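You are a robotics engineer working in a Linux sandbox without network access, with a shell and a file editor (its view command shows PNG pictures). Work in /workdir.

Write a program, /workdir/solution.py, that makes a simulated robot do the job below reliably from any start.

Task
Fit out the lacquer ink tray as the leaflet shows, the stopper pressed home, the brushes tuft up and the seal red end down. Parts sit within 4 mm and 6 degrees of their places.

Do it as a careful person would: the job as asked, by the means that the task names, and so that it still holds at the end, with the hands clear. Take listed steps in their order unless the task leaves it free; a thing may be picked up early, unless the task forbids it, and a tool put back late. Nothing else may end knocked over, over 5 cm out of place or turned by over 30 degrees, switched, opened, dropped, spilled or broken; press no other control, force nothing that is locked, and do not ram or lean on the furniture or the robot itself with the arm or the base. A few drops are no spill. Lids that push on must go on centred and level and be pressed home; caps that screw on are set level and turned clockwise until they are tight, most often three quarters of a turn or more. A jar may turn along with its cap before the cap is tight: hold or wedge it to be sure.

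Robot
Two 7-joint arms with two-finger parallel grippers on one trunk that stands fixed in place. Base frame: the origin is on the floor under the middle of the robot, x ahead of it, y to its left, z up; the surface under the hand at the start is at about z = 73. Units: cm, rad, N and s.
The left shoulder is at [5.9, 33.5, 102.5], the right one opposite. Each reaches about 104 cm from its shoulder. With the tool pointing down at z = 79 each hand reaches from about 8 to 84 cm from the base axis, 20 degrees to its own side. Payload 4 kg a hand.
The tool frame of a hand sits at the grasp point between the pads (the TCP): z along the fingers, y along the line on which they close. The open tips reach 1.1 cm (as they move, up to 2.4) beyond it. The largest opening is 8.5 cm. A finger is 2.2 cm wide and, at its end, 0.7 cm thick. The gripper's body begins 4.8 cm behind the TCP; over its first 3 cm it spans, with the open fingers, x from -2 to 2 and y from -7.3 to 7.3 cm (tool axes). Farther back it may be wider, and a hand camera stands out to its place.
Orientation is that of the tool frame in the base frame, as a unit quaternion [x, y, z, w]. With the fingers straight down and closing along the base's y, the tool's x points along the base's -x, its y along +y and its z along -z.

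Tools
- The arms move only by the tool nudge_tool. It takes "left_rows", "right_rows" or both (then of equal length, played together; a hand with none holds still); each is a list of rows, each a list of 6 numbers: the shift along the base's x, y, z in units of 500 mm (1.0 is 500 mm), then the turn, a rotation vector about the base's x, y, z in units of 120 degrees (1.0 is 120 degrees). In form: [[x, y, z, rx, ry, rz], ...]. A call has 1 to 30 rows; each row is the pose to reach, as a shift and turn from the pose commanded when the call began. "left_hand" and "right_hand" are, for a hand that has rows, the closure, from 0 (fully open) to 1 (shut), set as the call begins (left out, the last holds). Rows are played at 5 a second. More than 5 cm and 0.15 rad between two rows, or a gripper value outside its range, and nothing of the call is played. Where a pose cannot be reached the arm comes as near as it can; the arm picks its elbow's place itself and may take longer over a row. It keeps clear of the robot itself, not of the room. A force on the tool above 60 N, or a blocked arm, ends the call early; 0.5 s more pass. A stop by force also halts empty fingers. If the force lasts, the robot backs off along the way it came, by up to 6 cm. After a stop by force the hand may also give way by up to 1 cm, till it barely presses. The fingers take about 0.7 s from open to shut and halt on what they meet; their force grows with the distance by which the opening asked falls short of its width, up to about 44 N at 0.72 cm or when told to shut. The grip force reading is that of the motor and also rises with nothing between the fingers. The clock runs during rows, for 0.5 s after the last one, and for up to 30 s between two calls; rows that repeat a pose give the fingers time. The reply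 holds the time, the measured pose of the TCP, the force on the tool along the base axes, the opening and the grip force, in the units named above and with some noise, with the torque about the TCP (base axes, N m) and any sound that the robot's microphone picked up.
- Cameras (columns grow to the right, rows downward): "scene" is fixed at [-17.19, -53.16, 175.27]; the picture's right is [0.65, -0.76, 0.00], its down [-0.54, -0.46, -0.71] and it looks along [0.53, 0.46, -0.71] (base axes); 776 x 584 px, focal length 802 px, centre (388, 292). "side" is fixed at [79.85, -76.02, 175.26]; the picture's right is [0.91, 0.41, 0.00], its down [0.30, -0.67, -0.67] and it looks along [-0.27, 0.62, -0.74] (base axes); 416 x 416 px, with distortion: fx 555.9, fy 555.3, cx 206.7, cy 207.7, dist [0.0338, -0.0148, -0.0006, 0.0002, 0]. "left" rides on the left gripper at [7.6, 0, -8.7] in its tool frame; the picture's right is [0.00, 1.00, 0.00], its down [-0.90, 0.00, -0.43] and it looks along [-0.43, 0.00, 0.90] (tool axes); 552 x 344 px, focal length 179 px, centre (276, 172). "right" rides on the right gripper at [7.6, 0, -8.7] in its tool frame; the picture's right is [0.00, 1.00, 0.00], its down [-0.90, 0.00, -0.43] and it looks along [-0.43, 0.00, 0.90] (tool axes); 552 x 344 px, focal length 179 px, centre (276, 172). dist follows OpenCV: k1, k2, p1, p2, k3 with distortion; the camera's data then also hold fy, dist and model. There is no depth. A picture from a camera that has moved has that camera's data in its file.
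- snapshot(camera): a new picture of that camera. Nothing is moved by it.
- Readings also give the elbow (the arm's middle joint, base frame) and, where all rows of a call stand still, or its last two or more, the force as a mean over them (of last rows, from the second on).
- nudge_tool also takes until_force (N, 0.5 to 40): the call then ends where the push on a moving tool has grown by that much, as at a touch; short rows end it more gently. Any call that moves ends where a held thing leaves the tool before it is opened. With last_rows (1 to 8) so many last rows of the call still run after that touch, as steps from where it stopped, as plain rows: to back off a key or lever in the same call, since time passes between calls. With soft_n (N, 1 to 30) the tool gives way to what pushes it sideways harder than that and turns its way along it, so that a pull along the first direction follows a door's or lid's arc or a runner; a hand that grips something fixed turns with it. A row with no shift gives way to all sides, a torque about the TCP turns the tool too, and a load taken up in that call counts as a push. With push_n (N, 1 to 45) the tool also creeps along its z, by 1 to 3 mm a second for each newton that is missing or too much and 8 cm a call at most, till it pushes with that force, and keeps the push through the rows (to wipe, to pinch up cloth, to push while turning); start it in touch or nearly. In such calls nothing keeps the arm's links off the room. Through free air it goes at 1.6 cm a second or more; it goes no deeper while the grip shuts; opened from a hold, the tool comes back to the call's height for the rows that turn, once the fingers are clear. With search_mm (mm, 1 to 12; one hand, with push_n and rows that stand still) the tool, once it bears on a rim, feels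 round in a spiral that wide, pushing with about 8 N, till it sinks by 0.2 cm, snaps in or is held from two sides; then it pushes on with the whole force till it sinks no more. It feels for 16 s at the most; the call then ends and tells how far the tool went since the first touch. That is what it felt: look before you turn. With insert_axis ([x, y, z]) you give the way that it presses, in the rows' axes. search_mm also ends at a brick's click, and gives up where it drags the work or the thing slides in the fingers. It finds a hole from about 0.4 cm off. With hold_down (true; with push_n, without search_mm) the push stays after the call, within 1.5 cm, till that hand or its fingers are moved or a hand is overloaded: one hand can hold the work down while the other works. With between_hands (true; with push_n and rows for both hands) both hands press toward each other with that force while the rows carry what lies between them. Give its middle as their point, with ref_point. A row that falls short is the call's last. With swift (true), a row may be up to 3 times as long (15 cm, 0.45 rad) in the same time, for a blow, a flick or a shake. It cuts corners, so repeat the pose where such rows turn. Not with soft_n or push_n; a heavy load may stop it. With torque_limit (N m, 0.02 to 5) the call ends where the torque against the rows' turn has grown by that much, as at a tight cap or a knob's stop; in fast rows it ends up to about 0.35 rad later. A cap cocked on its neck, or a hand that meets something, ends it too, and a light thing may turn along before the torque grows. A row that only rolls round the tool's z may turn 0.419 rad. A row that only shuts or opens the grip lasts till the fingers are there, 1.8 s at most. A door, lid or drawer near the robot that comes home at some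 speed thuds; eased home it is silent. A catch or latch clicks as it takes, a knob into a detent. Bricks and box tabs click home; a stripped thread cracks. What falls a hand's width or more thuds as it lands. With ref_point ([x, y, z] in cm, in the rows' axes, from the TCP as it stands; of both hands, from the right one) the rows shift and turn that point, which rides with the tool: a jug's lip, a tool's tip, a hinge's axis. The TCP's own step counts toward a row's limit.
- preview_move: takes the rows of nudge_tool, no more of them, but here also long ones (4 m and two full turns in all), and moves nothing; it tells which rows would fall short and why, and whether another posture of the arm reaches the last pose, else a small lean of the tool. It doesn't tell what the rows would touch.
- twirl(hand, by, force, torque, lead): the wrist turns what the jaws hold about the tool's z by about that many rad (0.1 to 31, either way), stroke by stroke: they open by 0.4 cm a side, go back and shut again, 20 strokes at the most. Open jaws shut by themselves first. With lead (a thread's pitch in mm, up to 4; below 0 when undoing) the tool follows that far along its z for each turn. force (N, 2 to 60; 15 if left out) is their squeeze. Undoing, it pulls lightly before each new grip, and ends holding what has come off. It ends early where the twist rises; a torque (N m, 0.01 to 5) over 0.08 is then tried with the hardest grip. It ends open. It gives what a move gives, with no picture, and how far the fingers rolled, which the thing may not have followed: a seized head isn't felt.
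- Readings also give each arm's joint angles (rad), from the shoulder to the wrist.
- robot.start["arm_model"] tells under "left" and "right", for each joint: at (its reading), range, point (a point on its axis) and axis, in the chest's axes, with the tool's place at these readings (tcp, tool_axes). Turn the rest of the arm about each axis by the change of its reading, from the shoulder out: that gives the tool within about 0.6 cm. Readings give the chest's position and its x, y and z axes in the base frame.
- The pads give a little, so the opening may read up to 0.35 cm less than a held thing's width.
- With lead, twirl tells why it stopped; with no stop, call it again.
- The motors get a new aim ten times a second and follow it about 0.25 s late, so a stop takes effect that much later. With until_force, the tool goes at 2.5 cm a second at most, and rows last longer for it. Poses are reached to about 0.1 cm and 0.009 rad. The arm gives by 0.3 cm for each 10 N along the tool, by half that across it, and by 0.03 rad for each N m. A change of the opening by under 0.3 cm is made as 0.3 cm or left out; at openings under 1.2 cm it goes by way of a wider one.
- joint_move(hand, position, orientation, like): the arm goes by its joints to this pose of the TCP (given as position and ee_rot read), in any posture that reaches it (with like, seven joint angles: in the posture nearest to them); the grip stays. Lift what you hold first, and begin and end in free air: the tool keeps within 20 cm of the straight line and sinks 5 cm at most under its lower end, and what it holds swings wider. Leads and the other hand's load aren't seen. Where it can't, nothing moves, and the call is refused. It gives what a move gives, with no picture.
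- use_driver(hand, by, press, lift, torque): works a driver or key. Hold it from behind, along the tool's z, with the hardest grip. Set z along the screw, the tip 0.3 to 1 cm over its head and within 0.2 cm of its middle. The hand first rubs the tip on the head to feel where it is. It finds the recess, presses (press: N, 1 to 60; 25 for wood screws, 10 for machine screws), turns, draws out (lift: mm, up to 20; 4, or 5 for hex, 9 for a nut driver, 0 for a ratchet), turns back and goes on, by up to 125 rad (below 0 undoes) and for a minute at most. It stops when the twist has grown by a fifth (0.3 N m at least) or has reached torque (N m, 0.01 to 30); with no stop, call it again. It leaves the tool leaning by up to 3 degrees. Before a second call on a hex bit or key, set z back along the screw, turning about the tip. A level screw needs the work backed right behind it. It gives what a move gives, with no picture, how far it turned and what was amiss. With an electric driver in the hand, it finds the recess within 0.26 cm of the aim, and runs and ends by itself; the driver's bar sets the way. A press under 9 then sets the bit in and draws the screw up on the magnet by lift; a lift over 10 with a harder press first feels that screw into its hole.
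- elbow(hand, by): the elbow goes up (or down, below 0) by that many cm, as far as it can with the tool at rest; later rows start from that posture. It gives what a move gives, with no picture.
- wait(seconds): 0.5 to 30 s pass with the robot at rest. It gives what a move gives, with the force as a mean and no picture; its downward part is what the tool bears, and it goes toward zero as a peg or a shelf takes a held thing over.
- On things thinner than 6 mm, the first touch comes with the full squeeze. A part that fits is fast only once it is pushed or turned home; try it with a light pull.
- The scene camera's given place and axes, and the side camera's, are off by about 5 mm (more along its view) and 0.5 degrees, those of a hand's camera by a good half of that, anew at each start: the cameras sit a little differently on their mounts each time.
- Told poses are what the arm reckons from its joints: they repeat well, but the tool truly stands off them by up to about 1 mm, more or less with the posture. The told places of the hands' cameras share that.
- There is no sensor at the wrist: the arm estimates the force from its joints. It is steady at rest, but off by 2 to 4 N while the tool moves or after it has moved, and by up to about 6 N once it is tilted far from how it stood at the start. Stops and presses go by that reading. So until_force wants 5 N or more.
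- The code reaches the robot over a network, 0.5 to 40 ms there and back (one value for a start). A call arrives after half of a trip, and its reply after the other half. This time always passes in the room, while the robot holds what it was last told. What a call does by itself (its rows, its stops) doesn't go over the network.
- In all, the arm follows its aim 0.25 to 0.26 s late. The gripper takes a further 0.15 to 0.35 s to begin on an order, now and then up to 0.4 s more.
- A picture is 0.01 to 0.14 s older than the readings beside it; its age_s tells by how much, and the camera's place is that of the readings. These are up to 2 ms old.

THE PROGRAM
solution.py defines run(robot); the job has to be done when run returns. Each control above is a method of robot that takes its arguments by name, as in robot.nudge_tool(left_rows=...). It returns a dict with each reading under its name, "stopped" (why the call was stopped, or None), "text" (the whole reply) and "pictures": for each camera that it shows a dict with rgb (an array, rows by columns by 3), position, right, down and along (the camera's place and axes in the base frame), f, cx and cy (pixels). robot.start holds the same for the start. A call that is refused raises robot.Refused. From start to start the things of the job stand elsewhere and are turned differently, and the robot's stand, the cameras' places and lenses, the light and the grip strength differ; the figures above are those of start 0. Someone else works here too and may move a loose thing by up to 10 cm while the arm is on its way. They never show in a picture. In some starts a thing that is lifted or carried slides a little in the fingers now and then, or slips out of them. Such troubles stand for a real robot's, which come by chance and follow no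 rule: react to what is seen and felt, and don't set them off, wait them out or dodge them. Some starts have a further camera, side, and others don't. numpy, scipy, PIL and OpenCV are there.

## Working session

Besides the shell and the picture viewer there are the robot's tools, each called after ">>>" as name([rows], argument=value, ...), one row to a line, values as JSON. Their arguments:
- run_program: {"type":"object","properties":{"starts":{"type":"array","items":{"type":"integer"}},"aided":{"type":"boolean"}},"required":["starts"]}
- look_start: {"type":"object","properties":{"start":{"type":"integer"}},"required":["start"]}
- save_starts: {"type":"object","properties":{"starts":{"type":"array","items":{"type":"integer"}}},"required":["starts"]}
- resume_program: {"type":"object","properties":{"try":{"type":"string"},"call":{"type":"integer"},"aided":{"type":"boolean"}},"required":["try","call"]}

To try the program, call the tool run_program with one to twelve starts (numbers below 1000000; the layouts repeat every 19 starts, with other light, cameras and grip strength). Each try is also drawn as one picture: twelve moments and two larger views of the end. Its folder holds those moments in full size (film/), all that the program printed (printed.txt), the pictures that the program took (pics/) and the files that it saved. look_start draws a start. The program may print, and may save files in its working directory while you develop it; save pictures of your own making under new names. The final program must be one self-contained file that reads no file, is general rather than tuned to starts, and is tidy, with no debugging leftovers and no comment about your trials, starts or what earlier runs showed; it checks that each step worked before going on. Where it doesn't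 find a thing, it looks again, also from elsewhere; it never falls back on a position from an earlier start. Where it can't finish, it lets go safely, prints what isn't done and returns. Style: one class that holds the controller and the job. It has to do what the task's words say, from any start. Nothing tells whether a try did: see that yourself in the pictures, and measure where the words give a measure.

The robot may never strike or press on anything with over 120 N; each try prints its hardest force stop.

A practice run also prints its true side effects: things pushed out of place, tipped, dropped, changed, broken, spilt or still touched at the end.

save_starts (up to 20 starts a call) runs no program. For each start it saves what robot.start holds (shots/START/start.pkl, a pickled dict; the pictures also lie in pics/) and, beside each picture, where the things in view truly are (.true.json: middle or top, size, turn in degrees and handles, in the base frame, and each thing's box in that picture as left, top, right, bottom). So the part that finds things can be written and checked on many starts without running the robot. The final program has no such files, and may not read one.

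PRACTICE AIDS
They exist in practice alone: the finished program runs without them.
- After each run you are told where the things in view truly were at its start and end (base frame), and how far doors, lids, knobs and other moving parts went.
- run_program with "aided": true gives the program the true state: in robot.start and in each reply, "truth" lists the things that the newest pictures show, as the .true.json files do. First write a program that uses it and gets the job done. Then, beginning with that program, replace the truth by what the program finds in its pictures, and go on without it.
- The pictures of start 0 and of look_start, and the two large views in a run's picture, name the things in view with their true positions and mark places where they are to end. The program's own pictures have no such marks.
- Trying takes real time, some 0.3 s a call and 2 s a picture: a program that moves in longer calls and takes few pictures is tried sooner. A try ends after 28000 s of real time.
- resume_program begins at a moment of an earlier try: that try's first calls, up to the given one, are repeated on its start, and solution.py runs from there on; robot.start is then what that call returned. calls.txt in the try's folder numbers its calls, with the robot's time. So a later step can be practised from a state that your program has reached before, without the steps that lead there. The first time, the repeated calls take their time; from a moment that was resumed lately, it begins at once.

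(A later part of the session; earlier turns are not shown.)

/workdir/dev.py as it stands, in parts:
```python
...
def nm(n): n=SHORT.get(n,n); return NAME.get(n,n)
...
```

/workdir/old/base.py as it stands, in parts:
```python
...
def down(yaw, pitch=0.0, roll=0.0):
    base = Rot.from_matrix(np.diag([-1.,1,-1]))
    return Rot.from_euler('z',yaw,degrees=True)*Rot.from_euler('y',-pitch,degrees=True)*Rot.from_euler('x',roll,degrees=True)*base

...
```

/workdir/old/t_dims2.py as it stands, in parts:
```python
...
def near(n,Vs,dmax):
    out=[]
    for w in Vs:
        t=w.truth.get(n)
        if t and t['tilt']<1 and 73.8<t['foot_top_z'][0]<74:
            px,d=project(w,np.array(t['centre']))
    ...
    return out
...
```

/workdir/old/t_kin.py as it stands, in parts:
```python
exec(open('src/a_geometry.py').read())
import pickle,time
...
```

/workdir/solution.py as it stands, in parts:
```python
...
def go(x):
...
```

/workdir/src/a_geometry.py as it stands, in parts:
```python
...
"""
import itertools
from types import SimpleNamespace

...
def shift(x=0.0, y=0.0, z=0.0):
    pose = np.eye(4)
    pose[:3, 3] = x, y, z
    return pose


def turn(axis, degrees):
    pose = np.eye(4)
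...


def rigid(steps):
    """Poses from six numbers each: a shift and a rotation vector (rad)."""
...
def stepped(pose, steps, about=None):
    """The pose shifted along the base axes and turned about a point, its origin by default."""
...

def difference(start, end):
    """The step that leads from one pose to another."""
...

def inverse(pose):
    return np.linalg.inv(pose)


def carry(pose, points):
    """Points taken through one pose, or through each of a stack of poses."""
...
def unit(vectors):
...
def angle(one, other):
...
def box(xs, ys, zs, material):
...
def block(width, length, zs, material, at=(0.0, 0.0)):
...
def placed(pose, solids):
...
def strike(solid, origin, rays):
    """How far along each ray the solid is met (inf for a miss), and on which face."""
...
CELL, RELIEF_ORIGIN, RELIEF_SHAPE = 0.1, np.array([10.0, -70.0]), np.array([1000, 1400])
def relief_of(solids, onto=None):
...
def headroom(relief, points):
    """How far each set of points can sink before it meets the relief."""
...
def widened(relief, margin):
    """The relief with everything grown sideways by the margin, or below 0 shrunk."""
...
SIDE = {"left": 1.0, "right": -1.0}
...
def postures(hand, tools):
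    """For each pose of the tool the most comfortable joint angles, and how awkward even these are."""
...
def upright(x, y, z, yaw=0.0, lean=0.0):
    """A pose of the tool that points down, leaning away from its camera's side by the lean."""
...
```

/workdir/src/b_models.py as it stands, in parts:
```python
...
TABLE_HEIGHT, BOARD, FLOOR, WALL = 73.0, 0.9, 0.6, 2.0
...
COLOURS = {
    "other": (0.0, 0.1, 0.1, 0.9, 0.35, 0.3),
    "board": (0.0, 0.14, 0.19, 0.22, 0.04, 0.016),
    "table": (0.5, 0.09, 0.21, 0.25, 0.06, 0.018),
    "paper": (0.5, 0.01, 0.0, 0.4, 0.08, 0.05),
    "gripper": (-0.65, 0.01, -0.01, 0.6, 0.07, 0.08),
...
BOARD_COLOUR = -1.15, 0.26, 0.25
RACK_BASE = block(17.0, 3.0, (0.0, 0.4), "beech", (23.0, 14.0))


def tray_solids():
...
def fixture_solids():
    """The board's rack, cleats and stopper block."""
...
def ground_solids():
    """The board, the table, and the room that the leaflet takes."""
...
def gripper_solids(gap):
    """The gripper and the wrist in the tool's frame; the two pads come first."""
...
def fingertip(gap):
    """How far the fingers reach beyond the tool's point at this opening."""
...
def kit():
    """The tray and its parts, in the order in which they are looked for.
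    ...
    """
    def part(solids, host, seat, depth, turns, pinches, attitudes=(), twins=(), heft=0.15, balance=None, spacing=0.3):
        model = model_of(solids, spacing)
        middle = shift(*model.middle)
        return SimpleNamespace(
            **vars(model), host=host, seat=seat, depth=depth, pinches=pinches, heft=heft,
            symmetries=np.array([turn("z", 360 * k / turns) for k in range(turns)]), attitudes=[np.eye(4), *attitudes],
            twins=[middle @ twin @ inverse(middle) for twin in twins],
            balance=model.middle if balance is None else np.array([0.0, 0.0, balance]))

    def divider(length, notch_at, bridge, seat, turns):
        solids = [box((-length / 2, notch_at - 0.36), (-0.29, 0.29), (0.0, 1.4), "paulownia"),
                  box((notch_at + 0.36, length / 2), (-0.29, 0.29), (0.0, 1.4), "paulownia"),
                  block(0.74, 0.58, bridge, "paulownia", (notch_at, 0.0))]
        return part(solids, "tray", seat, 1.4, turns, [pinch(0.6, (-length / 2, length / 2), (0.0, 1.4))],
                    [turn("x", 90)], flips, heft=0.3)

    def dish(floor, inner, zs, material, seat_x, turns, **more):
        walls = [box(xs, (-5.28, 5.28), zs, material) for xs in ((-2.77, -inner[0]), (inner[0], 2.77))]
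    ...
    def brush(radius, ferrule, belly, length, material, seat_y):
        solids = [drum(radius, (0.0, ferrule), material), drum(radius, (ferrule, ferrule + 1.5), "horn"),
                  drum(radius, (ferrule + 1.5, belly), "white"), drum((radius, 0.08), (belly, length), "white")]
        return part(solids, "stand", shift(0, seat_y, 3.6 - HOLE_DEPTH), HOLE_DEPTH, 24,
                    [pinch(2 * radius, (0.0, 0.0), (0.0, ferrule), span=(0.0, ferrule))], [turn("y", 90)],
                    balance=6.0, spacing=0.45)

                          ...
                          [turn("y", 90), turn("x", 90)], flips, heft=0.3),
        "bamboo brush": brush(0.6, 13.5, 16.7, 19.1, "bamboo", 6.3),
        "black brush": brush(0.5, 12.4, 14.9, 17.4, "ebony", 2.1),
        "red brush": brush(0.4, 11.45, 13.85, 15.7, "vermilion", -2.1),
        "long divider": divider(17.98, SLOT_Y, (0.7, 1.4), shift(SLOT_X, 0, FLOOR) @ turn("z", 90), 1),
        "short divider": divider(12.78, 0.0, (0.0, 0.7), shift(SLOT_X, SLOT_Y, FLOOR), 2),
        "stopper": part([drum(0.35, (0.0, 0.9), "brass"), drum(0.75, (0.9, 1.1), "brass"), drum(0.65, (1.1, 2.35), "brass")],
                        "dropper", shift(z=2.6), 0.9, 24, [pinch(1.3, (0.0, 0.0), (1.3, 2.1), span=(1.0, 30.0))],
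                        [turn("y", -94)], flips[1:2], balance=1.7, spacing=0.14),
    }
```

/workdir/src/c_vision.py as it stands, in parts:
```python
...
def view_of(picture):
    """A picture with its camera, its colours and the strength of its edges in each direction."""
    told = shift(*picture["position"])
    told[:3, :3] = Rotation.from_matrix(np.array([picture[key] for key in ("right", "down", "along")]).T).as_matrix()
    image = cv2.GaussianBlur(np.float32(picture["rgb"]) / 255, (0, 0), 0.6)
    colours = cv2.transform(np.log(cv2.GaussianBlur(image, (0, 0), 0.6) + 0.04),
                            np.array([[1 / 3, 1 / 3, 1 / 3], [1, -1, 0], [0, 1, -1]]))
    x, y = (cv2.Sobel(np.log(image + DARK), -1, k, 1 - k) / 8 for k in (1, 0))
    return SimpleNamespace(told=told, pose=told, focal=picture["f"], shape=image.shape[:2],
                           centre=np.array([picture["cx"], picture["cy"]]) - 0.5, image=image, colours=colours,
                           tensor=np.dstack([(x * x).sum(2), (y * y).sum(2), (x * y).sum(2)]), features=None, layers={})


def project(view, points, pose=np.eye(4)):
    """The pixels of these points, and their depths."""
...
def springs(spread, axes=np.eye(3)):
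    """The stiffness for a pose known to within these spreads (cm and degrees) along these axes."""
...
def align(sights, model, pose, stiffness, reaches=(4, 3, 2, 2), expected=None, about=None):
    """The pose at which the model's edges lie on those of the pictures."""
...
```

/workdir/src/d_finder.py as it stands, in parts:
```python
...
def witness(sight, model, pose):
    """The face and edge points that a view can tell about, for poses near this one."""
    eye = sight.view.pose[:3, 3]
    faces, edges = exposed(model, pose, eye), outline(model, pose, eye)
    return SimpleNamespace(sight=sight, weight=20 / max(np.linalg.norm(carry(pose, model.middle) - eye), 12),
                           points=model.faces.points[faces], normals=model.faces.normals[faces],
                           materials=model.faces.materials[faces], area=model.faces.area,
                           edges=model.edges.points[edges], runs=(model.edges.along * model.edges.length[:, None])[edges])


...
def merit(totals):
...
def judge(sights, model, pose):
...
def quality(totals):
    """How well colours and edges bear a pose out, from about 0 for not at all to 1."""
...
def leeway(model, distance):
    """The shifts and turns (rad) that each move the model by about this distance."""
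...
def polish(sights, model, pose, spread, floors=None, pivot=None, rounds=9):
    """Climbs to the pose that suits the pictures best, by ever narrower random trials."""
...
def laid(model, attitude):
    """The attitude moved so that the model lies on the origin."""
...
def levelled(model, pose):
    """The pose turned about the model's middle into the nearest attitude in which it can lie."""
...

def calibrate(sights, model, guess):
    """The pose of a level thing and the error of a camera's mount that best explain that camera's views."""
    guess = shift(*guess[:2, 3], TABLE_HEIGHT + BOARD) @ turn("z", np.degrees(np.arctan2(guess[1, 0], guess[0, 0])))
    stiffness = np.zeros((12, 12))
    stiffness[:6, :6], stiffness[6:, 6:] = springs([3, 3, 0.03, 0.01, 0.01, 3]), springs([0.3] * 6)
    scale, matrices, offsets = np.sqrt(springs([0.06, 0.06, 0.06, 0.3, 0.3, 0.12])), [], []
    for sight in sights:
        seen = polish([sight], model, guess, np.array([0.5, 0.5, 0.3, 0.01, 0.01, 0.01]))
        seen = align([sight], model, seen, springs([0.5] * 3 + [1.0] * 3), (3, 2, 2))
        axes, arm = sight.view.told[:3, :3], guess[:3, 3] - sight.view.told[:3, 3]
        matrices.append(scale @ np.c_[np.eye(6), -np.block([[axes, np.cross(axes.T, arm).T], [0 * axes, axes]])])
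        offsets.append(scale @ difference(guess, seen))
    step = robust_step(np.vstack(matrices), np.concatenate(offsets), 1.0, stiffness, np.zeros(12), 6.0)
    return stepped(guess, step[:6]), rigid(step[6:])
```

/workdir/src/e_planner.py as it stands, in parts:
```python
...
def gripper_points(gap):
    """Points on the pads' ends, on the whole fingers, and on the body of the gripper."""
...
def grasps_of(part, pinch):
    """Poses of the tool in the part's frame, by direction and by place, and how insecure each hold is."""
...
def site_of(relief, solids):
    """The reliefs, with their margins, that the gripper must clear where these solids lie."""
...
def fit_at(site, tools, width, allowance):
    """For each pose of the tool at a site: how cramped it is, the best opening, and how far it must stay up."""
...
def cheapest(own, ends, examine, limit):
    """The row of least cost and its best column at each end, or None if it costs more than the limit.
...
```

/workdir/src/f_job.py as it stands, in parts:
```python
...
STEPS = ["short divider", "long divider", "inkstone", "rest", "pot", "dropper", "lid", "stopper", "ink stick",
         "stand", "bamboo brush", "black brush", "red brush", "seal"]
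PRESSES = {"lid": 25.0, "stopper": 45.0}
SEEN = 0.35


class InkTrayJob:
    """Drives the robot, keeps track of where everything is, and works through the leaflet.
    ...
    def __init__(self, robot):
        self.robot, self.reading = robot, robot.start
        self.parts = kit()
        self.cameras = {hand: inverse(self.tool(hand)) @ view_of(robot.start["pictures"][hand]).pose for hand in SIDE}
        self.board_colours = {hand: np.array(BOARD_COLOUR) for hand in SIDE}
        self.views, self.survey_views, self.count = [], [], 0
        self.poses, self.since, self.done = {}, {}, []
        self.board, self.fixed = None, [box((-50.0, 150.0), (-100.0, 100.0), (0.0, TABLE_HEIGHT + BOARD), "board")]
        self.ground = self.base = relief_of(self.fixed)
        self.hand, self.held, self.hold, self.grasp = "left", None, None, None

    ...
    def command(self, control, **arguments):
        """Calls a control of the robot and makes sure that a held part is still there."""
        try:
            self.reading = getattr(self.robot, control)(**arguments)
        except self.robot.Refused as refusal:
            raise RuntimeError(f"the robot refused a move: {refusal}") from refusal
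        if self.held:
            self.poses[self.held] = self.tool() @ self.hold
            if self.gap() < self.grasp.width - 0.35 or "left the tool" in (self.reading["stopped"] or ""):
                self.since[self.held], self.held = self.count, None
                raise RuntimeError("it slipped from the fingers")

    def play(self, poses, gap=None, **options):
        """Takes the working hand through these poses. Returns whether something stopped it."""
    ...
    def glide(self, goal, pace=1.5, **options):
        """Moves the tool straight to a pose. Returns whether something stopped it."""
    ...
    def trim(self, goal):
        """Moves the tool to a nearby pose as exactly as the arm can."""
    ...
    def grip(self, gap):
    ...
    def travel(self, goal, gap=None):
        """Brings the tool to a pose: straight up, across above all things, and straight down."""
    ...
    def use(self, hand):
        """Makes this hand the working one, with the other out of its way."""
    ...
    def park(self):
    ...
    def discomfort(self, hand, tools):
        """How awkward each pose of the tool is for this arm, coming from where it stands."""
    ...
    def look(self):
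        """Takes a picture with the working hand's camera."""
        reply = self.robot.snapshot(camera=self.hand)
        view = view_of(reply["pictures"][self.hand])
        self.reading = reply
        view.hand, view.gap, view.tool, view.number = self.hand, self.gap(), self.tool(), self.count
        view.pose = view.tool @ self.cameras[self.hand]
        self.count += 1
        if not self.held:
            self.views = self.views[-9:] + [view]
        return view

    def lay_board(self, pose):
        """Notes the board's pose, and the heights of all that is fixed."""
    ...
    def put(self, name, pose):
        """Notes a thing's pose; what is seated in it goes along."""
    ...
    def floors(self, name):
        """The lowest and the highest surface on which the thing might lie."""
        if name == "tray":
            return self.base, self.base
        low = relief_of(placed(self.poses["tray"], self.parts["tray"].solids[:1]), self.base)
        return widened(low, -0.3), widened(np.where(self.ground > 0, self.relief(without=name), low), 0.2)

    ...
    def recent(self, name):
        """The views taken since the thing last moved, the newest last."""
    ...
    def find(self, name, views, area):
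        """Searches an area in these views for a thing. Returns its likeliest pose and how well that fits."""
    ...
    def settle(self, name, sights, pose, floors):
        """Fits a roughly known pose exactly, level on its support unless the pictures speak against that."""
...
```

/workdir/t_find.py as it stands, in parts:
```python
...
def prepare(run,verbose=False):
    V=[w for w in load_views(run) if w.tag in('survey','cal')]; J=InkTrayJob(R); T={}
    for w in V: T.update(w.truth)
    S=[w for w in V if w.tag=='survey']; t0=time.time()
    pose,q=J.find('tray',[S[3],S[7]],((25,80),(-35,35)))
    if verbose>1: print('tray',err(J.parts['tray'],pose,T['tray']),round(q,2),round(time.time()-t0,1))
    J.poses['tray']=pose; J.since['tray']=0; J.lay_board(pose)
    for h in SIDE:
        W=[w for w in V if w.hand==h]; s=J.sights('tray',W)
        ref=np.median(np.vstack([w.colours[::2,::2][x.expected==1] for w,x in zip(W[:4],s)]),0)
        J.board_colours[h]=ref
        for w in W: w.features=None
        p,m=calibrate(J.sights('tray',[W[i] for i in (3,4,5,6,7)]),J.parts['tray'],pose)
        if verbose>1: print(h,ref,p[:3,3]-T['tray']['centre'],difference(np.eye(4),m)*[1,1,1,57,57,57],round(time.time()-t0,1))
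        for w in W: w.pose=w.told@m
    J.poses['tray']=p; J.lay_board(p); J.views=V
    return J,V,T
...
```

```bash
cd /workdir && python - <<'E'
p='src/f_job.py'; s=open(p).read()
s=s.replace("widened(np.where(self.ground > 0, self.relief(without=name), low), 0.2)","widened(self.relief(without=name), 0.2)")
s=s.replace("self.poses, self.since, self.done = {}, {}, []","self.poses, self.since, self.missing, self.done = {}, {}, set(), []")
s=s.replace("self.hand, self.held, self.hold, self.grasp = \"left\", None, None, None","self.hand, self.held, self.hold, self.width = \"right\", None, None, None")
s=s.replace('''            if self.gap() < self.grasp.width - 0.35 or "left the tool" in (self.reading["stopped"] or ""):
                self.since[self.held], self.held = self.count, None
''','''            if self.gap() < self.width - 0.35 or "left the tool" in (self.reading["stopped"] or ""):
                self.missing.add(self.held)
                self.held = None
''')
s=s.replace('''        if not self.held:
            self.views = self.views[-9:] + [view]
''','''        if self.held:
            self.poses[self.held], self.since[self.held] = view.tool @ self.hold, view.number
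        else:
            self.views = self.views[-9:] + [view]
''')
s+='''
    def overlook(self, hand):
        """Looks down on this hand's half of the board from four places."""
        self.use(hand)
        views = []
        for u, v in ((28, 0), (28, 15), (12, 15), (10, 0)):
            self.travel(self.board @ upright(-SIDE[hand] * u, v, 24.0, 90), FULL_GAP)
            views.append(self.look())
        return views

    def find_tray(self):
        """Finds the tray from where the hands stand, or else from further places."""
        views = []
        for self.hand in SIDE:
            views.append(self.look())
        for x, y in ((45, -12), (65, -5), (55, -30), (None, None)):
            pose, fit = self.find("tray", views, ((25, 85), (-35, 35)))
            if fit > SEEN:
                self.poses["tray"], self.since["tray"] = flat(pose, TABLE_HEIGHT + BOARD), 0
                return self.lay_board(self.poses["tray"])
            if x is not None:
                self.use("left")
                self.park()
                self.use("right")
                self.travel(upright(x, y, 102.0))
                views.append(self.look())
        raise RuntimeError("the tray is not to be seen")

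    def correct_camera(self, views):
        """Learns the working camera's colours and true place from these and some closer views of the tray."""
        side, own = SIDE[self.hand], list(views)
        sights = self.sights("tray", views)
        self.board_colours[self.hand] = np.median(
            np.vstack([sight.view.colours[::2, ::2][sight.expected == 1] for sight in sights]), 0)
        for u, v, height, yaw, lean in ((0, 3, 11, 0, 0), (0, -2, 10, 0, 25), (3, 0, 11, 90, 0), (0, -3, 12, 170, 0)):
            self.travel(self.board @ upright(-side * u, v, height, 90 + side * yaw, lean))
            own.append(self.look())
        for view in own:
            view.features = None
        pose, mount = calibrate(self.sights("tray", own[-5:]), self.parts["tray"], self.poses["tray"])
        self.cameras[self.hand] = self.cameras[self.hand] @ mount
        for view in own:
            view.pose = view.tool @ self.cameras[self.hand]
        self.poses["tray"] = pose
        self.survey_views += views + own[-1:]

    def survey(self):
        """Finds the tray, corrects both cameras on it, and finds all the parts."""
        self.find_tray()
        for hand in SIDE:
            self.correct_camera(self.overlook(hand))
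        self.lay_board(self.poses["tray"])
        for name in list(self.parts)[1:]:
            self.poses[name], _ = self.find(name, self.survey_views, self.around(self.board @ shift(y=4.0), 24, 40))
            self.since[name] = 0

    @staticmethod
    def around(pose, depth, width):
        return (pose[0, 3] - depth, pose[0, 3] + depth), (pose[1, 3] - width, pose[1, 3] + width)

    def peek(self, name, distance=None, earlier=()):
        """Looks at a thing from a side that tells much about it, and differs from the earlier views."""
        part, relief = self.parts[name], self.relief(without=name)
        target, face = carry(self.poses[name], part.middle), self.poses[name][:3, :3] @ part.face
        options = [(yaw, rise, lean, stretch) for yaw in range(0, 360, 15) for rise in (25, 40, 55, 70)
                   for lean in (0, 20, 40) if -30 < 65 - rise - lean < 16 for stretch in (1.0, 1.25, 1.6, 2.0, 2.6)]
        tools = np.array([upright(0, 0, 0, yaw, lean) for yaw, _, lean, _ in options])
        ways = np.array([-(turn("z", yaw) @ turn("y", rise))[:3, 0] for yaw, rise, _, _ in options])
        stretches = np.array(options)[:, 3]
        eyes = ways * stretches[:, None] * (distance or max(9.0, 0.75 * part.size.max()))
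        tools[:, :3, 3] = target + eyes - carry(tools, self.cameras["left"][:3, 3])
        cost = 3 * np.log(stretches) - (4 * ways[:, 2] if distance else 3 * abs(ways @ face))
        cost += sum(2 * np.maximum(ways @ unit(view.pose[:3, 3] - target), 0) ** 6 for view in earlier)
        cost += 4 * (headroom(widened(relief, 0.3), target + np.linspace(0.1, 1, 30)[:, None] * eyes[:, None]) < 0)
        points = carry(np.float32(tools), np.vstack(gripper_points(LOOK_GAP)[1:]))
        cost[headroom(widened(self.relief(), 1.5), points) < (6.0 if distance else 1.5)] = np.inf
        costs = np.array([cost + self.discomfort(hand, tools) for hand in SIDE])
        if costs.min() == np.inf:
            raise RuntimeError("no camera gets near it")
        hand, index = np.unravel_index(costs.argmin(), costs.shape)
        self.use(list(SIDE)[hand])
        self.travel(tools[index], LOOK_GAP)
        return self.look()

    def nearest(self, name, count):
        """The sights of the newest view and of the nearest other ones that were taken since a thing last moved."""
        *older, newest = self.recent(name)
        middle = carry(self.poses[name], self.parts[name].middle)
        older = [view for view in older if angle(middle - view.pose[:3, 3], view.pose[:3, 2]) < 42]
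        older.sort(key=lambda view: np.linalg.norm(middle - view.pose[:3, 3]))
        return self.sights(name, [newest, *older[:count - 1]])

    def track(self, name):
        """Fits a thing anew with the newest view. Returns whether that still shows it in its place."""
        part, pose, floors, sights = self.parts[name], self.poses[name], self.floors(name), self.nearest(name, 3)
        seen = polish(sights[:1], part, pose, leeway(part, 0.4), floors, rounds=6)
        if quality(judge(sights[:1], part, seen)) < SEEN:
            return False
        pose = max((polish(sights, part, each, leeway(part, 0.25), floors) for each in (pose, seen)),
                   key=lambda each: merit(judge(sights, part, each)))
        pose, _ = self.settle(name, sights, pose, floors)
        if quality(judge(sights[:1], part, pose)) < 0.75 * quality(judge(sights[:1], part, seen)):
            return False
        self.put(name, pose)
        return True

    def search(self, name):
        """Looks for a thing that is not where it was: first round that place, then all over the board."""
        self.since[name], part = self.count, self.parts[name]
        middle = carry(self.poses[name], part.middle)
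        self.poses[name] = shift(*middle[:2], self.board[2, 3]) @ laid(part, part.attitudes[-1])
        first = self.peek(name, 22.0)
        pose, fit = self.find(name, [first, self.peek(name, 22.0, [first])], self.around(self.poses[name], 14, 14))
        if fit < FOUND:
            views = self.recent(name) + [view for hand in SIDE for view in self.overlook(hand)]
            pose, fit = self.find(name, views, self.around(self.board @ shift(y=4.0), 24, 40))
        self.put(name, pose)
        self.missing.discard(name)

    def resolve(self, name):
        """Chooses among a thing's pose and its twins. Returns whether the choice is clear."""
        part, sights = self.parts[name], self.nearest(name, 3)
        rivals = [align(sights, part, self.poses[name] @ twin, springs([0.2] * 3 + [1, 1, 5]))
                  for twin in (np.eye(4), *part.twins)]
        merits = np.array([merit(judge(sights, part, rival)) for rival in rivals])
        if merits.argmax():
            self.put(name, rivals[merits.argmax()])
        return np.diff(np.sort(merits)[-2:]) > 1.0

    def locate(self, name):
        """Looks at a thing from close by, from several sides if need be, until its pose is beyond doubt."""
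        views = []
        for _ in range(6):
            if name in self.missing:
                self.search(name)
                views = []
            views.append(self.peek(name, earlier=views))
            if not self.track(name):
                self.missing.add(name)
            elif not self.parts[name].twins or self.resolve(name) or len(views) == 3:
                return
        raise RuntimeError("it is not to be found")

    # ---- planning

    def seat(self, name):
        return self.poses[self.parts[name].host] @ self.parts[name].seat

    def transfer(self, name, source, target, allowance=0.0):
        """The best way to take a part at one pose and let go of it at another, or up to the allowance above."""
        part, relief = self.parts[name], self.relief(without=name)
        frames = [squared(part, pose) @ part.symmetries for pose in (source, target)]
        sites, allowances = [site_of(relief, placed(pose, part.solids)) for pose in (source, target)], (0.0, allowance)
        best = None
        for pinch, hand in itertools.product(part.pinches, SIDE):
            grasps, own = grasps_of(part, pinch)
            ends = [self.discomfort(hand, poses @ grasps[:, grasps.shape[1] // 2, None]) for poses in frames]
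            turns, places = np.nonzero(np.isfinite(own + sum(table.min(1) for table in ends)[:, None]))
            grasps, own, ends = grasps[turns, places], own[turns, places], [table[turns] for table in ends]
            pads = carry(np.float32(grasps), gripper_points(pinch.width)[0]).reshape(-1, 3)
            for table, poses, site, drop in zip(ends, frames, sites, allowances):
                room = headroom(site.shut, carry(np.float32(poses), pads).reshape(len(poses), len(own), 8, 3))
                table[room.T < 0.12 - drop] = np.inf

            def examine(end, rows, columns):
                return fit_at(sites[end], frames[end][columns] @ grasps[rows], pinch.width, allowances[end])

            found = cheapest(own, ends, lambda *index: examine(*index)[0], best.cost if best else np.inf)
            if found:
                cost, row, columns = found
                best = SimpleNamespace(cost=cost, hand=hand, width=pinch.width, grasp=grasps[row], target=target,
                                       tool=frames[0][columns[0]] @ grasps[row], allowance=allowance,
                                       gap=examine(0, [row], columns[:1])[1, 0])
        return best

    def resting_places(self, name):
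        """Poses on the bare board, well clear of all else, in which a part can be set down."""
        part, relief = self.parts[name], self.relief(without=name)
        room = CELL * cv2.distanceTransform(np.uint8(abs(relief - self.board[2, 3]) < 0.05), cv2.DIST_L2, 5)
        spot = RELIEF_ORIGIN + CELL * np.array(np.unravel_index(room.argmax(), room.shape))
        attitudes = {tuple(np.round((attitude @ twin)[2, :3], 1) + 0.0): attitude @ twin
                     for twin in (*part.twins, np.eye(4)) for attitude in part.attitudes}
        poses = [shift(*spot, self.board[2, 3]) @ turn("z", yaw) @ laid(part, attitude)
                 for attitude in attitudes.values() if abs(attitude[2, :3]) @ part.size < 6 * part.size.min()
                 for yaw in range(0, 360, 45)]
        return [pose for pose in poses if headroom(relief, carry(pose, part.edges.points)) > -0.05]

    def plan(self, name):
        """The next transfer of a part: into its seat, or to a place from which it can be taken in a better way."""
        source, allowance = self.poses[name], min(self.parts[name].depth - 0.5, 0.9)
        direct = self.transfer(name, source, self.seat(name), allowance)
        if direct and direct.cost < 10:
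            return direct
        options = [(direct.cost, direct)] if direct else []
        for place in self.resting_places(name):
            second = self.transfer(name, place, self.seat(name), allowance)
            if second or angle(place[2, :3], source[2, :3]) < 35:
                first = self.transfer(name, source, place)
                if first:
                    options.append((first.cost + (second.cost if second else 100), first))
        if not options:
            raise RuntimeError("the fingers cannot take it where it lies")
        return min(options, key=lambda option: option[0])[1]

    def placing(self, targets, allowance):
        """The best of these poses for the part as it is held, with the opening and the height for letting go."""
        part, relief, options = self.parts[self.held], self.relief(), []
        for target in targets:
            tools = target @ part.symmetries @ inverse(self.hold)
            cost, gaps, drops = fit_at(site_of(relief, placed(target, part.solids)), tools, self.width, allowance)
            cost += self.discomfort(self.hand, tools)
            best = cost.argmin()
            options.append(SimpleNamespace(cost=cost[best], target=target, symmetry=part.symmetries[best],
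                                           gap=gaps[best], drop=drops[best]))
        if not options or min(option.cost for option in options) == np.inf:
            raise RuntimeError("it cannot be set down as it is held")
        return min(options, key=lambda option: option.cost)

    # ---- handling

    def approach(self, name):
        """Brings the open hand over a part, and plans anew until a look from there bears the plan out."""
        plan = self.plan(name)
        for _ in range(3):
            self.use(plan.hand)
            self.travel(shift(z=HOVER) @ plan.tool, plan.gap)
            self.look()
            if self.track(name):
                plan = self.transfer(name, self.poses[name], plan.target, plan.allowance) or self.plan(name)
                if plan.hand == self.hand:
                    return plan
            else:
                self.missing.add(name)
                self.locate(name)
                plan = self.plan(name)
        raise RuntimeError("it does not stay in its place")

    def take(self, name, plan):
        """Grips a part as planned and lifts it a little."""
        if (abs(difference(self.tool(), shift(z=HOVER) @ plan.tool)) > np.repeat([0.7, 0.1], 3)).any():
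            self.travel(shift(z=HOVER) @ plan.tool, plan.gap)
        if abs(self.gap() - plan.gap) > 0.3:
            self.grip(plan.gap)
        self.trim(shift(z=HOVER) @ plan.tool)
        if not self.glide(plan.tool, until_force=8.0):
            self.trim(plan.tool)
        if self.tool()[2, 3] > plan.tool[2, 3] + 0.25:
            raise RuntimeError("the fingers met something on their way down")
        off = (inverse(self.tool()) @ plan.tool)[:3, 3]
        self.grip(0.0)
        self.since[name] = self.count
        if not -0.35 < self.gap() - plan.width < 0.35:
            self.grip(plan.gap)
            raise RuntimeError("the fingers did not close on it")
        self.held, self.hold, self.width = name, shift(off[0], 0.0, off[2]) @ inverse(plan.grasp), round(self.gap(), 1)
        self.glide(shift(z=1.5) @ self.tool(), 0.8)

    def sight_load(self, view):
        """Corrects the pose of the held part in the hand."""
        part, pose, sights = self.parts[self.held], view.tool @ self.hold, self.sights(self.held, [view])
        pads = inverse(self.hold) @ shift(z=fingertip(self.width) - 0.8)
        slid = polish(sights, part, pose, np.array([0.3, 0.02, 0.3, 0.004, 0.1, 0.004]), pivot=pads)
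        rivals = [align(sights, part, each, springs([spread, 0.05, spread, 0.4, 2.0, 0.4], view.tool[:3, :3]), (3, 2, 2),
                        about=pads[:3, 3]) for each, spread in ((pose, 0.06), (slid, 0.2))]
        totals = [judge(sights, part, rival) for rival in rivals]
        self.poses[self.held] = rivals[int(quality(totals[1]) > quality(totals[0]) + 0.04)]
        self.hold = inverse(view.tool) @ self.poses[self.held]

    def sight_seat(self, name, view):
        """A part's seat as this view shows it. The noted pose of its host is corrected as well."""
        part = self.parts[name]
        host, pose, sights = self.parts[part.host], self.poses[part.host], self.sights(part.host, [view])
        moved = polish(sights, host, pose, leeway(host, 0.4) * (1, 1, 0.03, 0.03, 0.03, 1), rounds=6)
        rivals = [align(sights, host, each, springs([0.3, 0.3, 0.05, 0.25, 0.25, 2.0]), (3, 2, 2), about=part.seat[:3, 3])
                  for each in (pose, flat(moved, pose[2, 3]))]
        fits = [quality(judge(sights, host, rival)) for rival in rivals]
        if max(fits) < HOST_SEEN:
            self.missing.add(part.host)
            raise RuntimeError(f"the {part.host} is not in its place")
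        seen = rivals[int(fits[1] > fits[0] + 0.03)]
        self.put(part.host, flat(seen, pose[2, 3]))
        return seen @ part.seat

    def insert(self, name, allowance):
        """Sets the held part into its seat: aims by sight, then lowers it by touch until it is in its guides."""
        part, placing = self.parts[name], self.placing([self.seat(name)], allowance)
        seat, across = self.seat(name), np.eye(4)

        def aim(height):
            return shift(z=height) @ across @ seat @ placing.symmetry @ inverse(self.hold)

        self.travel(aim(part.depth + 2.0))
        for x, y in PROBES:
            for height in (0.6, 0.3) if (x, y) == PROBES[0] else (0.3,):
                view = self.look()
                self.sight_load(view)
                seat = self.sight_seat(name, view)
                across = shift(*(turn("z", np.degrees(np.arctan2(*view.tool[1::-1, 0]))) @ shift(x, y))[:3, 3])
                self.trim(aim(part.depth + height))
            _, gap, drop = fit_at(site_of(self.relief(), placed(seat, part.solids)), aim(0.0)[None], self.width, 9.0)[:, 0]
            drop = min(drop, allowance)
            self.glide(aim(drop or -0.3), 0.5, until_force=6.0)
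            if self.tool()[2, 3] - aim(0.0)[2, 3] < max(part.depth - 0.4, 0.22):
                return gap
            self.glide(shift(z=0.5) @ self.tool())
        raise RuntimeError("it does not go in")

    def set_down(self, places):
        """Sets the held part down on the board, at the best of these places."""
        placing = self.placing(places, 0.4)
        tool = placing.target @ placing.symmetry
        self.travel(shift(z=2.0) @ tool @ inverse(self.hold))
        self.sight_load(self.look())
        self.trim(shift(z=0.8) @ tool @ inverse(self.hold))
        self.glide(shift(z=placing.drop or -0.4) @ tool @ inverse(self.hold), 0.5, until_force=6.0)
        self.release(placing.gap)

    def release(self, gap):
        self.since[self.held], self.held = self.count, None
        self.grip(gap)
        self.glide(shift(z=HOVER + 0.5) @ self.tool())

    def let_go(self):
        """Frees the hand after a step went wrong."""
        if self.held:
            self.glide(shift(z=2.0) @ self.tool())
            try:
                self.set_down(self.resting_places(self.held))
            except RuntimeError:
                if self.held:
                    self.glide(shift(z=-20.0) @ self.tool(), until_force=6.0)
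                    self.release(self.width + 1.0)
        else:
            self.glide(shift(z=HOVER) @ self.tool())

    def press(self, name, force):
        """Presses on top of a part with the shut fingers. Returns how high it then stands above its seat."""
        part = self.parts[name]
        top = carry(self.poses[name], np.r_[0.0, 0.0, part.size[2]])
        tools = np.array([upright(*top, yaw) @ shift(z=-fingertip(0.0)) for yaw in range(0, 360, 15)])
        cost = fit_at(site_of(self.relief(without=name), []), tools, 0.0, 0.0)[0] + self.discomfort(self.hand, tools)
        tool = tools[cost.argmin()]
        self.travel(shift(z=1.5) @ tool, 0.0)
        self.trim(shift(z=0.8) @ tool)
        self.glide(shift(z=-1.2) @ tool, 0.5, until_force=7.0)
        self.play([self.tool()] * 8, push_n=force)
        self.glide(shift(z=2.0) @ self.tool())
        self.glide(shift(z=-1.2) @ tool, 0.5, until_force=7.0)
        height = self.tool()[2, 3] + -fingertip(0.0) - self.seat(name)[2, 3] - part.size[2]
        self.glide(shift(z=HOVER) @ self.tool())
        return height

    def misfit(self, name, seat):
        """How far a part is from a seat, where 1 is as far as it may be."""
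        part = self.parts[name]
        pose = squared(part, self.poses[name])
        off = np.linalg.norm(carry(pose, part.middle * (1, 1, 0)) - carry(seat, part.middle * (1, 1, 0)))
        if len(part.symmetries) > 4:
            return max(off / 0.4, angle(pose[:3, 2], seat[:3, 2]) / 6)
        turns = [np.linalg.norm(difference(seat, pose @ symmetry)[3:]) for symmetry in part.symmetries]
        return max(off / 0.4, np.degrees(min(turns)) / 6)

    def seated(self, name, view):
        """Whether this view shows a part in its seat."""
        part, seat = self.parts[name], self.sight_seat(name, view)
        sights, floors = self.sights(name, [view]), (np.full(RELIEF_SHAPE, seat[2, 3], np.float32), self.floors(name)[1])
        rivals = [align(sights, part, seat, springs([0.2, 0.2, 0.04, 0.5, 0.5, 5.0]), (3, 2, 2)),
                  align(sights, part, polish(sights, part, seat, leeway(part, 0.4), floors), springs([0.2] * 3 + [3] * 3), (2, 2))]
        fits = [quality(judge(sights, part, rival)) for rival in rivals]
        self.poses[name] = rivals[int(fits[1] > fits[0] + 0.06)]
        return max(fits) > HOST_SEEN and self.misfit(name, seat) < 0.8

    # ---- the leaflet's steps

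    def attempt(self, name):
        """One go at a part. Returns whether it is then in its seat."""
        part = self.parts[name]
        if part.host in self.missing:
            self.locate(part.host)
        self.locate(name)
        if self.misfit(name, self.seat(name)) > 0.8:
            plan = self.approach(name)
            self.take(name, plan)
            if np.linalg.norm((plan.target - self.seat(name))[:3, 3]) > 1.5:
                self.set_down([plan.target])
                return False
            self.release(self.insert(name, plan.allowance))
            if name not in PRESSES and not self.seated(name, self.look()):
                return False
        if name in PRESSES:
            self.poses[name] = shift(z=max(self.poses[name][2, 3] - self.seat(name)[2, 3], 0)) @ self.seat(name)
            return self.press(name, PRESSES[name]) < 0.2 and self.seated(name, self.peek(name))
        return True

    def fit(self, name):
        """Brings a part into its seat, trying again where that goes wrong."""
        trouble = "it does not stay in its seat"
        for _ in range(6):
            try:
                if self.attempt(name):
                    self.done.append(name)
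                    return
            except RuntimeError as error:
                trouble = error
                self.let_go()
        raise RuntimeError(f"{name}: {trouble}")

    def run(self):
        try:
            self.survey()
            for name in STEPS:
                self.fit(name)
        except RuntimeError as error:
            print(f"Stopped ({error}).")
        self.park()
        undone = [name for name in STEPS if name not in self.done]
        print("Not done: " + ", ".join(undone) if undone else "The ink tray is fitted out.")


def run(robot):
    InkTrayJob(robot).run()
'''
s=s.replace("SEEN = 0.35\n","""FOUND, SEEN, HOST_SEEN = 0.5, 0.35, 0.25
HOVER, LOOK_GAP = 3.0, 5.0
PROBES = [(0.0, 0.0), (0.001, 0.0), (0.1, 0.0), (-0.1, 0.0), (0.0, 0.1), (0.0, -0.1), (0.2, 0.0), (-0.2, 0.0),
          (0.1, 0.1), (-0.1, -0.1), (0.1, -0.1), (-0.1, 0.1)]
""")
open(p,'w').write(s)

p='src/a_geometry.py'; s=open(p).read()
s=s.replace("import itertools\n","import functools\nimport itertools\n")
s=s.replace('''def inverse(pose):''','''def flat(pose, height):
    """The level pose at this height that has the same place and bearing."""
    return shift(*pose[:2, 3], height) @ turn("z", np.degrees(np.arctan2(pose[1, 0], pose[0, 0])))


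def inverse(pose):''')
open(p,'w').write(s)

p='src/b_models.py'; s=open(p).read()
s=s.replace('''RACK_BASE = block(17.0, 3.0, (0.0, 0.4), "beech", (23.0, 14.0))
''','''RACK_BASE = block(17.0, 3.0, (0.0, 0.4), "beech", (23.0, 14.0))
CLUTTER = box((-80.0, -40.0), (-16.0, 44.0), (0.0, 7.0), "other")
''')
s=s.replace("heft=0.15, balance=None, spacing=0.3):","face=2, heft=0.15, balance=None,\n             spacing=0.3):")
s=s.replace("depth=depth, pinches=pinches, heft=heft,","depth=depth, pinches=pinches, heft=heft, face=np.eye(3)[face],")
s=s.replace('''[turn("x", 90)], flips, heft=0.3)

    def dish''','''[turn("x", 90)], flips[1:2] if turns == 2 else flips, face=1, heft=0.3)

    def dish''')
s=s.replace('''[turn("y", 90)],
                    balance=6.0''','''[turn("y", 90)],
                    face=0, balance=6.0''')
s=s.replace('''flips[1:2], balance=1.7''','''flips[1:2], face=0, balance=1.7''')
open(p,'w').write(s)

p='src/c_vision.py'; s=open(p).read()
s=s.replace('''    told = shift(*picture["position"])
    told[:3, :3] = Rotation''','''    pose = shift(*picture["position"])
    pose[:3, :3] = Rotation''').replace("told=told, pose=told,","pose=pose,")
open(p,'w').write(s)

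p='src/d_finder.py'; s=open(p).read()
s=s.replace('''    guess = shift(*guess[:2, 3], TABLE_HEIGHT + BOARD) @ turn("z", np.degrees(np.arctan2(guess[1, 0], guess[0, 0])))
''','')
s=s.replace("sight.view.told","sight.view.pose")
s=s.replace('''def calibrate(''','''def squared(model, pose):
    """The pose of a round model spun about its axis so that its y is level; other poses stay as they are."""
    if len(model.symmetries) <= 4:
        return pose
    if pose[2, 2] > 0.999:
        return pose @ turn("z", -np.degrees(np.arctan2(pose[1, 0], pose[0, 0])))
    return pose @ turn("z", np.degrees(np.arctan2(pose[2, 1], pose[2, 0])))


def calibrate(''')
open(p,'w').write(s)
E
cat > mock.py <<'E'
"""Kinematic mock of the robot with pictures rendered from the program's own models."""
from dev import *
import traceback
CAM=np.eye(4); CAM[:3,:3]=Rotation.from_matrix(np.array([[0,1,0],[-.903,0,-.4295],[-.4295,0,.903]]).T).as_matrix(); CAM[:3,3]=7.6,0,-8.7
class Refused(Exception): pass
def world(s,rng):
    T={nm(k):v for k,v in load_truth(s).items()}; K=kit(); P={}
    c=np.array(T['board']['centre'])-[4,0,0]; B=shift(c[0],c[1],73.9)@turn('z',-90); P['tray']=B
    G=relief_of(placed(B,ground_solids()+fixture_solids()))
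    for k,n in enumerate(['bamboo brush','black brush','red brush']): P[n]=B@shift(17+6*k,14,0.4)
    for n,part in K.items():
        if n in P: continue
        if n not in T:
            print('  no truth for',n); T[n]=dict(centre=(B@shift(*dict(stopper=(-24,17),lid=(27,-8),pot=(21,-6),seal=(28,7),dropper=(-29,6)).get(n,(-20,0))))[:3,3],yaw=0,tilt=94*(n=='stopper'))
        t=T[n]; best=None
        for az in range(0,360,30) if 2<t['tilt']<60 else [90]:
            p=turn('z',t['yaw']+az)@turn('x',t['tilt'] if t['tilt']>2 else 0)@turn('z',-az)
            p=shift(*(np.array(t['centre'])-carry(p,part.middle)))@p
            h=headroom(G,carry(p,np.vstack([part.edges.points,part.faces.points])))
            if best is None or abs(h)<abs(best[0]): best=h,p
        P[n]=shift(z=-best[0])@best[1]
    return B,P,K
class Mock:
    Refused=Refused
    def __init__(s,start,slip=None,move=None):
        s.rng=np.random.default_rng(start); s.B,s.P,s.K=world(start%19,s.rng); s.t=0; s.calls=0; s.pics=0; s.slip=slip; s.move=move
        s.fixed=placed(s.B,ground_solids()+fixture_solids()); s.G=relief_of(s.fixed)
        s.T={'left':upright(51,17.5,100.6),'right':upright(47.6,-26,100.4)}; s.g={h:8.52 for h in SIDE}; s.held={}; s.worst=0
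        s.mount={h:rigid(s.rng.normal(0,1,6)*[.15,.15,.15,.003,.003,.003]) for h in SIDE}
        s.start=s.read(); s.start['pictures']={h:s.pic(h) for h in SIDE}
    def read(s,stopped=None):
        r=dict(t=round(s.t,1),stopped=stopped,text='')
        for h in SIDE:
            r[h+'_position']=s.T[h][:3,3].round(2).tolist(); r[h+'_ee_rot']=Rotation.from_matrix(s.T[h][:3,:3]).as_quat().round(3).tolist()
            r[h+'_finger_gap']=round(s.g[h],2); r[h+'_joint angles']=postures(h,s.T[h])[0].tolist(); r[h+'_force']=[0,0,0]; r[h+'_finger_force']=0; r[h+'_ft_torque']=[0,0,0]
        return r
    def pic(s,h):
        C=s.T[h]@CAM; W=C@s.mount[h]; v=SimpleNamespace(pose=W,focal=179.,centre=np.array([275.5,171.5]))
        solids=s.fixed+placed(s.T[h],gripper_solids(s.g[h])[:9])+[x for n,p in s.P.items() for x in placed(p,s.K[n].solids)]
        depth=np.full((344,552),999.); im=np.full((344,552,3),0.4); size=np.array([552,344])
        for so in solids:
            px,d=project(v,so.corners); lo=np.clip(np.floor(px.min(0)),0,size).astype(int); hi=np.clip(np.ceil(px.max(0))+1,0,size).astype(int)
            if d.max()<.1 or (hi<=lo).any(): continue
            w=np.s_[lo[1]:hi[1],lo[0]:hi[0]]; r,c=np.mgrid[w]
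            rays=np.stack([c-v.centre[0],r-v.centre[1],np.full(r.shape,179.)],-1).reshape(-1,3)@W[:3,:3].T/179
            reach,face=strike(so,W[:3,3],rays); near=reach.reshape(r.shape)<depth[w]
            L,a,b=np.array(COLOURS[so.material][:3])-COLOURS['board'][:3]+np.array(BOARD_COLOUR)
            g=L-(a-b)/3; shade=0.35*(so.normals@unit(np.array([-.3,.45,.8]))-.8)
            col=np.exp(np.array([g+a,g,g-b])+shade[:,None])-0.04
            depth[w][near]=reach[near.ravel()]; im[w][near]=col[face[near.ravel()]]
        im=cv2.GaussianBlur(im,(0,0),.6)+s.rng.normal(0,.008,im.shape); s.pics+=1
        return dict(rgb=np.uint8(np.clip(im,0,1)*255),position=C[:3,3],right=C[:3,0],down=C[:3,1],along=C[:3,2],f=179.,cx=276.,cy=172.)
    def snapshot(s,camera):
        r=s.read(); r['pictures']={camera:s.pic(camera)}; return r
    def rel(s,without): return relief_of([x for n,p in s.P.items() if n not in without for x in placed(p,s.K[n].solids)],s.G)
    def seat(s,n): return s.P[s.K[n].host]@s.K[n].seat
    def room(s,n,p,R):
        part=s.K[n]; seat=s.seat(n); d=(p-seat)[:3,3]
        if np.hypot(*d[:2])<0.12 and p[2,2]>0.998: return d[2]
        if 'brush' in n and abs((inverse(s.B)@p)[1,3]-14)<.5: return p[2,3]-74.3
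        return headroom(R,carry(p,np.vstack([part.edges.points,part.faces.points])))
    def fingers(s,h,c):
        gap=8.52*(1-c)
        if h in s.held:
            if gap>s.g[h]+.1:
                n,_=s.held.pop(h); d=s.room(n,s.P[n],s.rel([n])); s.P[n]=shift(z=-d)@s.P[n]
                if d>.3: print('   MOCK fell',n,round(d,2))
                if np.linalg.norm((s.P[n]-s.seat(n))[:3,3])<.3: s.P[n]=shift(*(s.seat(n)-s.P[n])[:3,3])@s.P[n]
                else: s.P[n]=levelled(s.K[n],s.P[n])
                s.g[h]=gap
            return
        if gap<s.g[h]:
            tip=fingertip(1.5)
            for n,p in s.P.items():
                q=carry(inverse(s.T[h])@p,np.vstack([s.K[n].edges.points,s.K[n].faces.points]))
                q=q[(abs(q[:,0])<1.1)&(q[:,2]<fingertip(max(gap,min(s.g[h],s.K[n].size.min())))) &(q[:,2]>-2)&(abs(q[:,1])<s.g[h]/2)]
                if len(q)>3 and n!='tray' and np.ptp(q[:,1])>gap:
                    s.g[h]=float(np.ptp(q[:,1])); s.held[h]=n,shift(y=-(q[:,1].min()+q[:,1].max())/2)@inverse(s.T[h])@p; s.lift=s.T[h][2,3]; return
        s.g[h]=gap
    def nudge_tool(s,until_force=None,push_n=None,**k):
        h='left' if 'left_rows' in k else 'right'; rows=np.array(k[h+'_rows'])*ROW_UNITS; s.calls+=1
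        assert all(type(x) is float for r in k[h+'_rows'] for x in r) and 0<len(rows)<=30
        poses=stepped(s.T[h],rows); prev=s.T[h]
        for p in poses:
            d=difference(prev,p); prev=p
            if np.linalg.norm(d[:3])>5 or np.linalg.norm(d[3:])>.15: raise Refused('step %s'%d)
        if h+'_hand' in k: s.fingers(h,k[h+'_hand'])
        s.t+=.5; n=s.held.get(h,[None])[0]; R=s.rel([n]); pts=np.vstack(gripper_points(round(s.g[h],1))[1:])
        if np.isinf(postures(h,poses)[1]).any(): print('   MOCK unreachable row',h,poses[np.isinf(postures(h,poses)[1])][0][:3,3])
        for p in poses:
            s.t+=.2; room=headroom(R,carry(p,pts))
            if n: room=min(room,s.room(n,p@s.held[h][1],R)+(0 if until_force else .3))
            if room<-0.02:
                if until_force: p=shift(z=min(-room,s.T[h][2,3]-p[2,3]))@p
                elif room<-.15: print('   MOCK collision',h,n,p[:3,3],round(room,2))
            s.T[h]=p
            if n: s.P[n]=p@s.held[h][1]
            if room<-0.02 and until_force: return s.read('force')
            if n and n==s.slip and p[2,3]>s.lift+2.5:
                s.slip=None; del s.held[h]; s.g[h]=0; q=shift(*carry(s.P[n],s.K[n].middle)[:2]+[-4,2])@turn('z',s.rng.uniform(0,360))@laid(s.K[n],s.K[n].attitudes[min(1,len(s.K[n].attitudes)-1)])
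                s.P[n]=shift(z=-headroom(R,carry(q,s.K[n].edges.points)))@q; return s.read('the held thing left the tool')
            if s.move and np.linalg.norm((p-s.P[s.move])[:3,3])<9: s.P[s.move]=shift(-3,3)@s.P[s.move]; s.move=None
        return s.read()
    def joint_move(s,hand,position,orientation,like):
        print('   MOCK joint_move',hand,np.array(position)); T=shift(*position); T[:3,:3]=Rotation.from_quat(orientation).as_matrix(); s.T[hand]=T; s.t+=6
        if hand in s.held: s.P[s.held[hand][0]]=T@s.held[hand][1]
        return s.read()
class MJ(InkTrayJob):
    def resolve(s,n):
        part=s.parts[n]; c=[s.poses[n]@t for t in (np.eye(4),*part.twins)]
        s.poses[n]=min(c,key=lambda p:min(np.linalg.norm(difference(p@y,s.robot.P[n])[3:]) for y in part.symmetries)); return True
    def transfer(s,n,*a):
        t0=time.time(); p=super().transfer(n,*a); s.tp=getattr(s,'tp',0)+time.time()-t0; return p
    def take(s,n,p):
        e=difference(s.poses[n],s.robot.P[n])
        print('  take %-13s %-5s cost %.1f lean %2.0f gap %.1f err %s t %.0f plan %.1fs'%(n,p.hand,p.cost,angle(p.tool[:3,2],np.array([0,0,-1.])),p.gap,e[:3],s.robot.t,s.tp)); s.tp=0; super().take(n,p)
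    def attempt(s,n):
        try: r=super().attempt(n)
        except RuntimeError as e: print('  FAIL',n,e); raise
        if not r: print('  not seated',n)
        return r
if __name__=='__main__':
    for a in sys.argv[1:]:
        a=a.split(':'); t0=time.time(); r=Mock(int(a[0]),*[nm(x) or None for x in a[1:]]); print('== start',a); J=MJ(r); J.run()
        print('  t',round(r.t),'calls',r.calls,'pics',r.pics,'real',round(time.time()-t0))
E
sed -i 's/w.told@m/w.pose@m/' t_find.py; timeout 560 python mock.py 18
```

```text
== start ['18']
   MOCK joint_move right [ 70.93  -9.93 102.  ]
   MOCK unreachable row right [ 70.93  -9.93 101.49]
   MOCK unreachable row right [70.94 -9.93 98.41]
   MOCK joint_move right [ 55.92  -7.99 102.  ]Traceback (most recent call last):
  File "/workdir/mock.py", line 124, in <module>
    a=a.split(':'); t0=time.time(); r=Mock(int(a[0]),*[nm(x) or None for x in a[1:]]); print('== start',a); J=MJ(r); J.run()
                                                                                                                     ~~~~~^^
  File "/workdir/src/f_job.py", line 647, in run
    self.fit(name)
    ~~~~~~~~^^^^^^
  File "/workdir/src/f_job.py", line 635, in fit
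    if self.attempt(name):
       ~~~~~~~~~~~~^^^^^^
  File "/workdir/mock.py", line 118, in attempt
    try: r=super().attempt(n)
           ~~~~~~~~~~~~~~~^^^
  File "/workdir/src/f_job.py", line 617, in attempt
    plan = self.approach(name)
  File "/workdir/src/f_job.py", line 458, in approach
    plan = self.plan(name)
  File "/workdir/src/f_job.py", line 426, in plan
    direct = self.transfer(name, source, self.seat(name), allowance)
  File "/workdir/mock.py", line 113, in transfer
    t0=time.time(); p=super().transfer(n,*a); s.tp=getattr(s,'tp',0)+time.time()-t0; return p
                      ~~~~~~~~~~~~~~~~^^^^^^
  File "/workdir/src/f_job.py", line 397, in transfer
    room = headroom(site.shut, carry(np.float32(poses), pads).reshape(len(poses), len(own), 8, 3))
                               ~~~~~~~~~~~~~~~~~~~~~~~~~~~~~~~~~~~~~~^^^^^^^^^^^^^^^^^^^^^^^^^^^^
ValueError: cannot reshape array of size 332928 into shape (2,3468,8,3)
```

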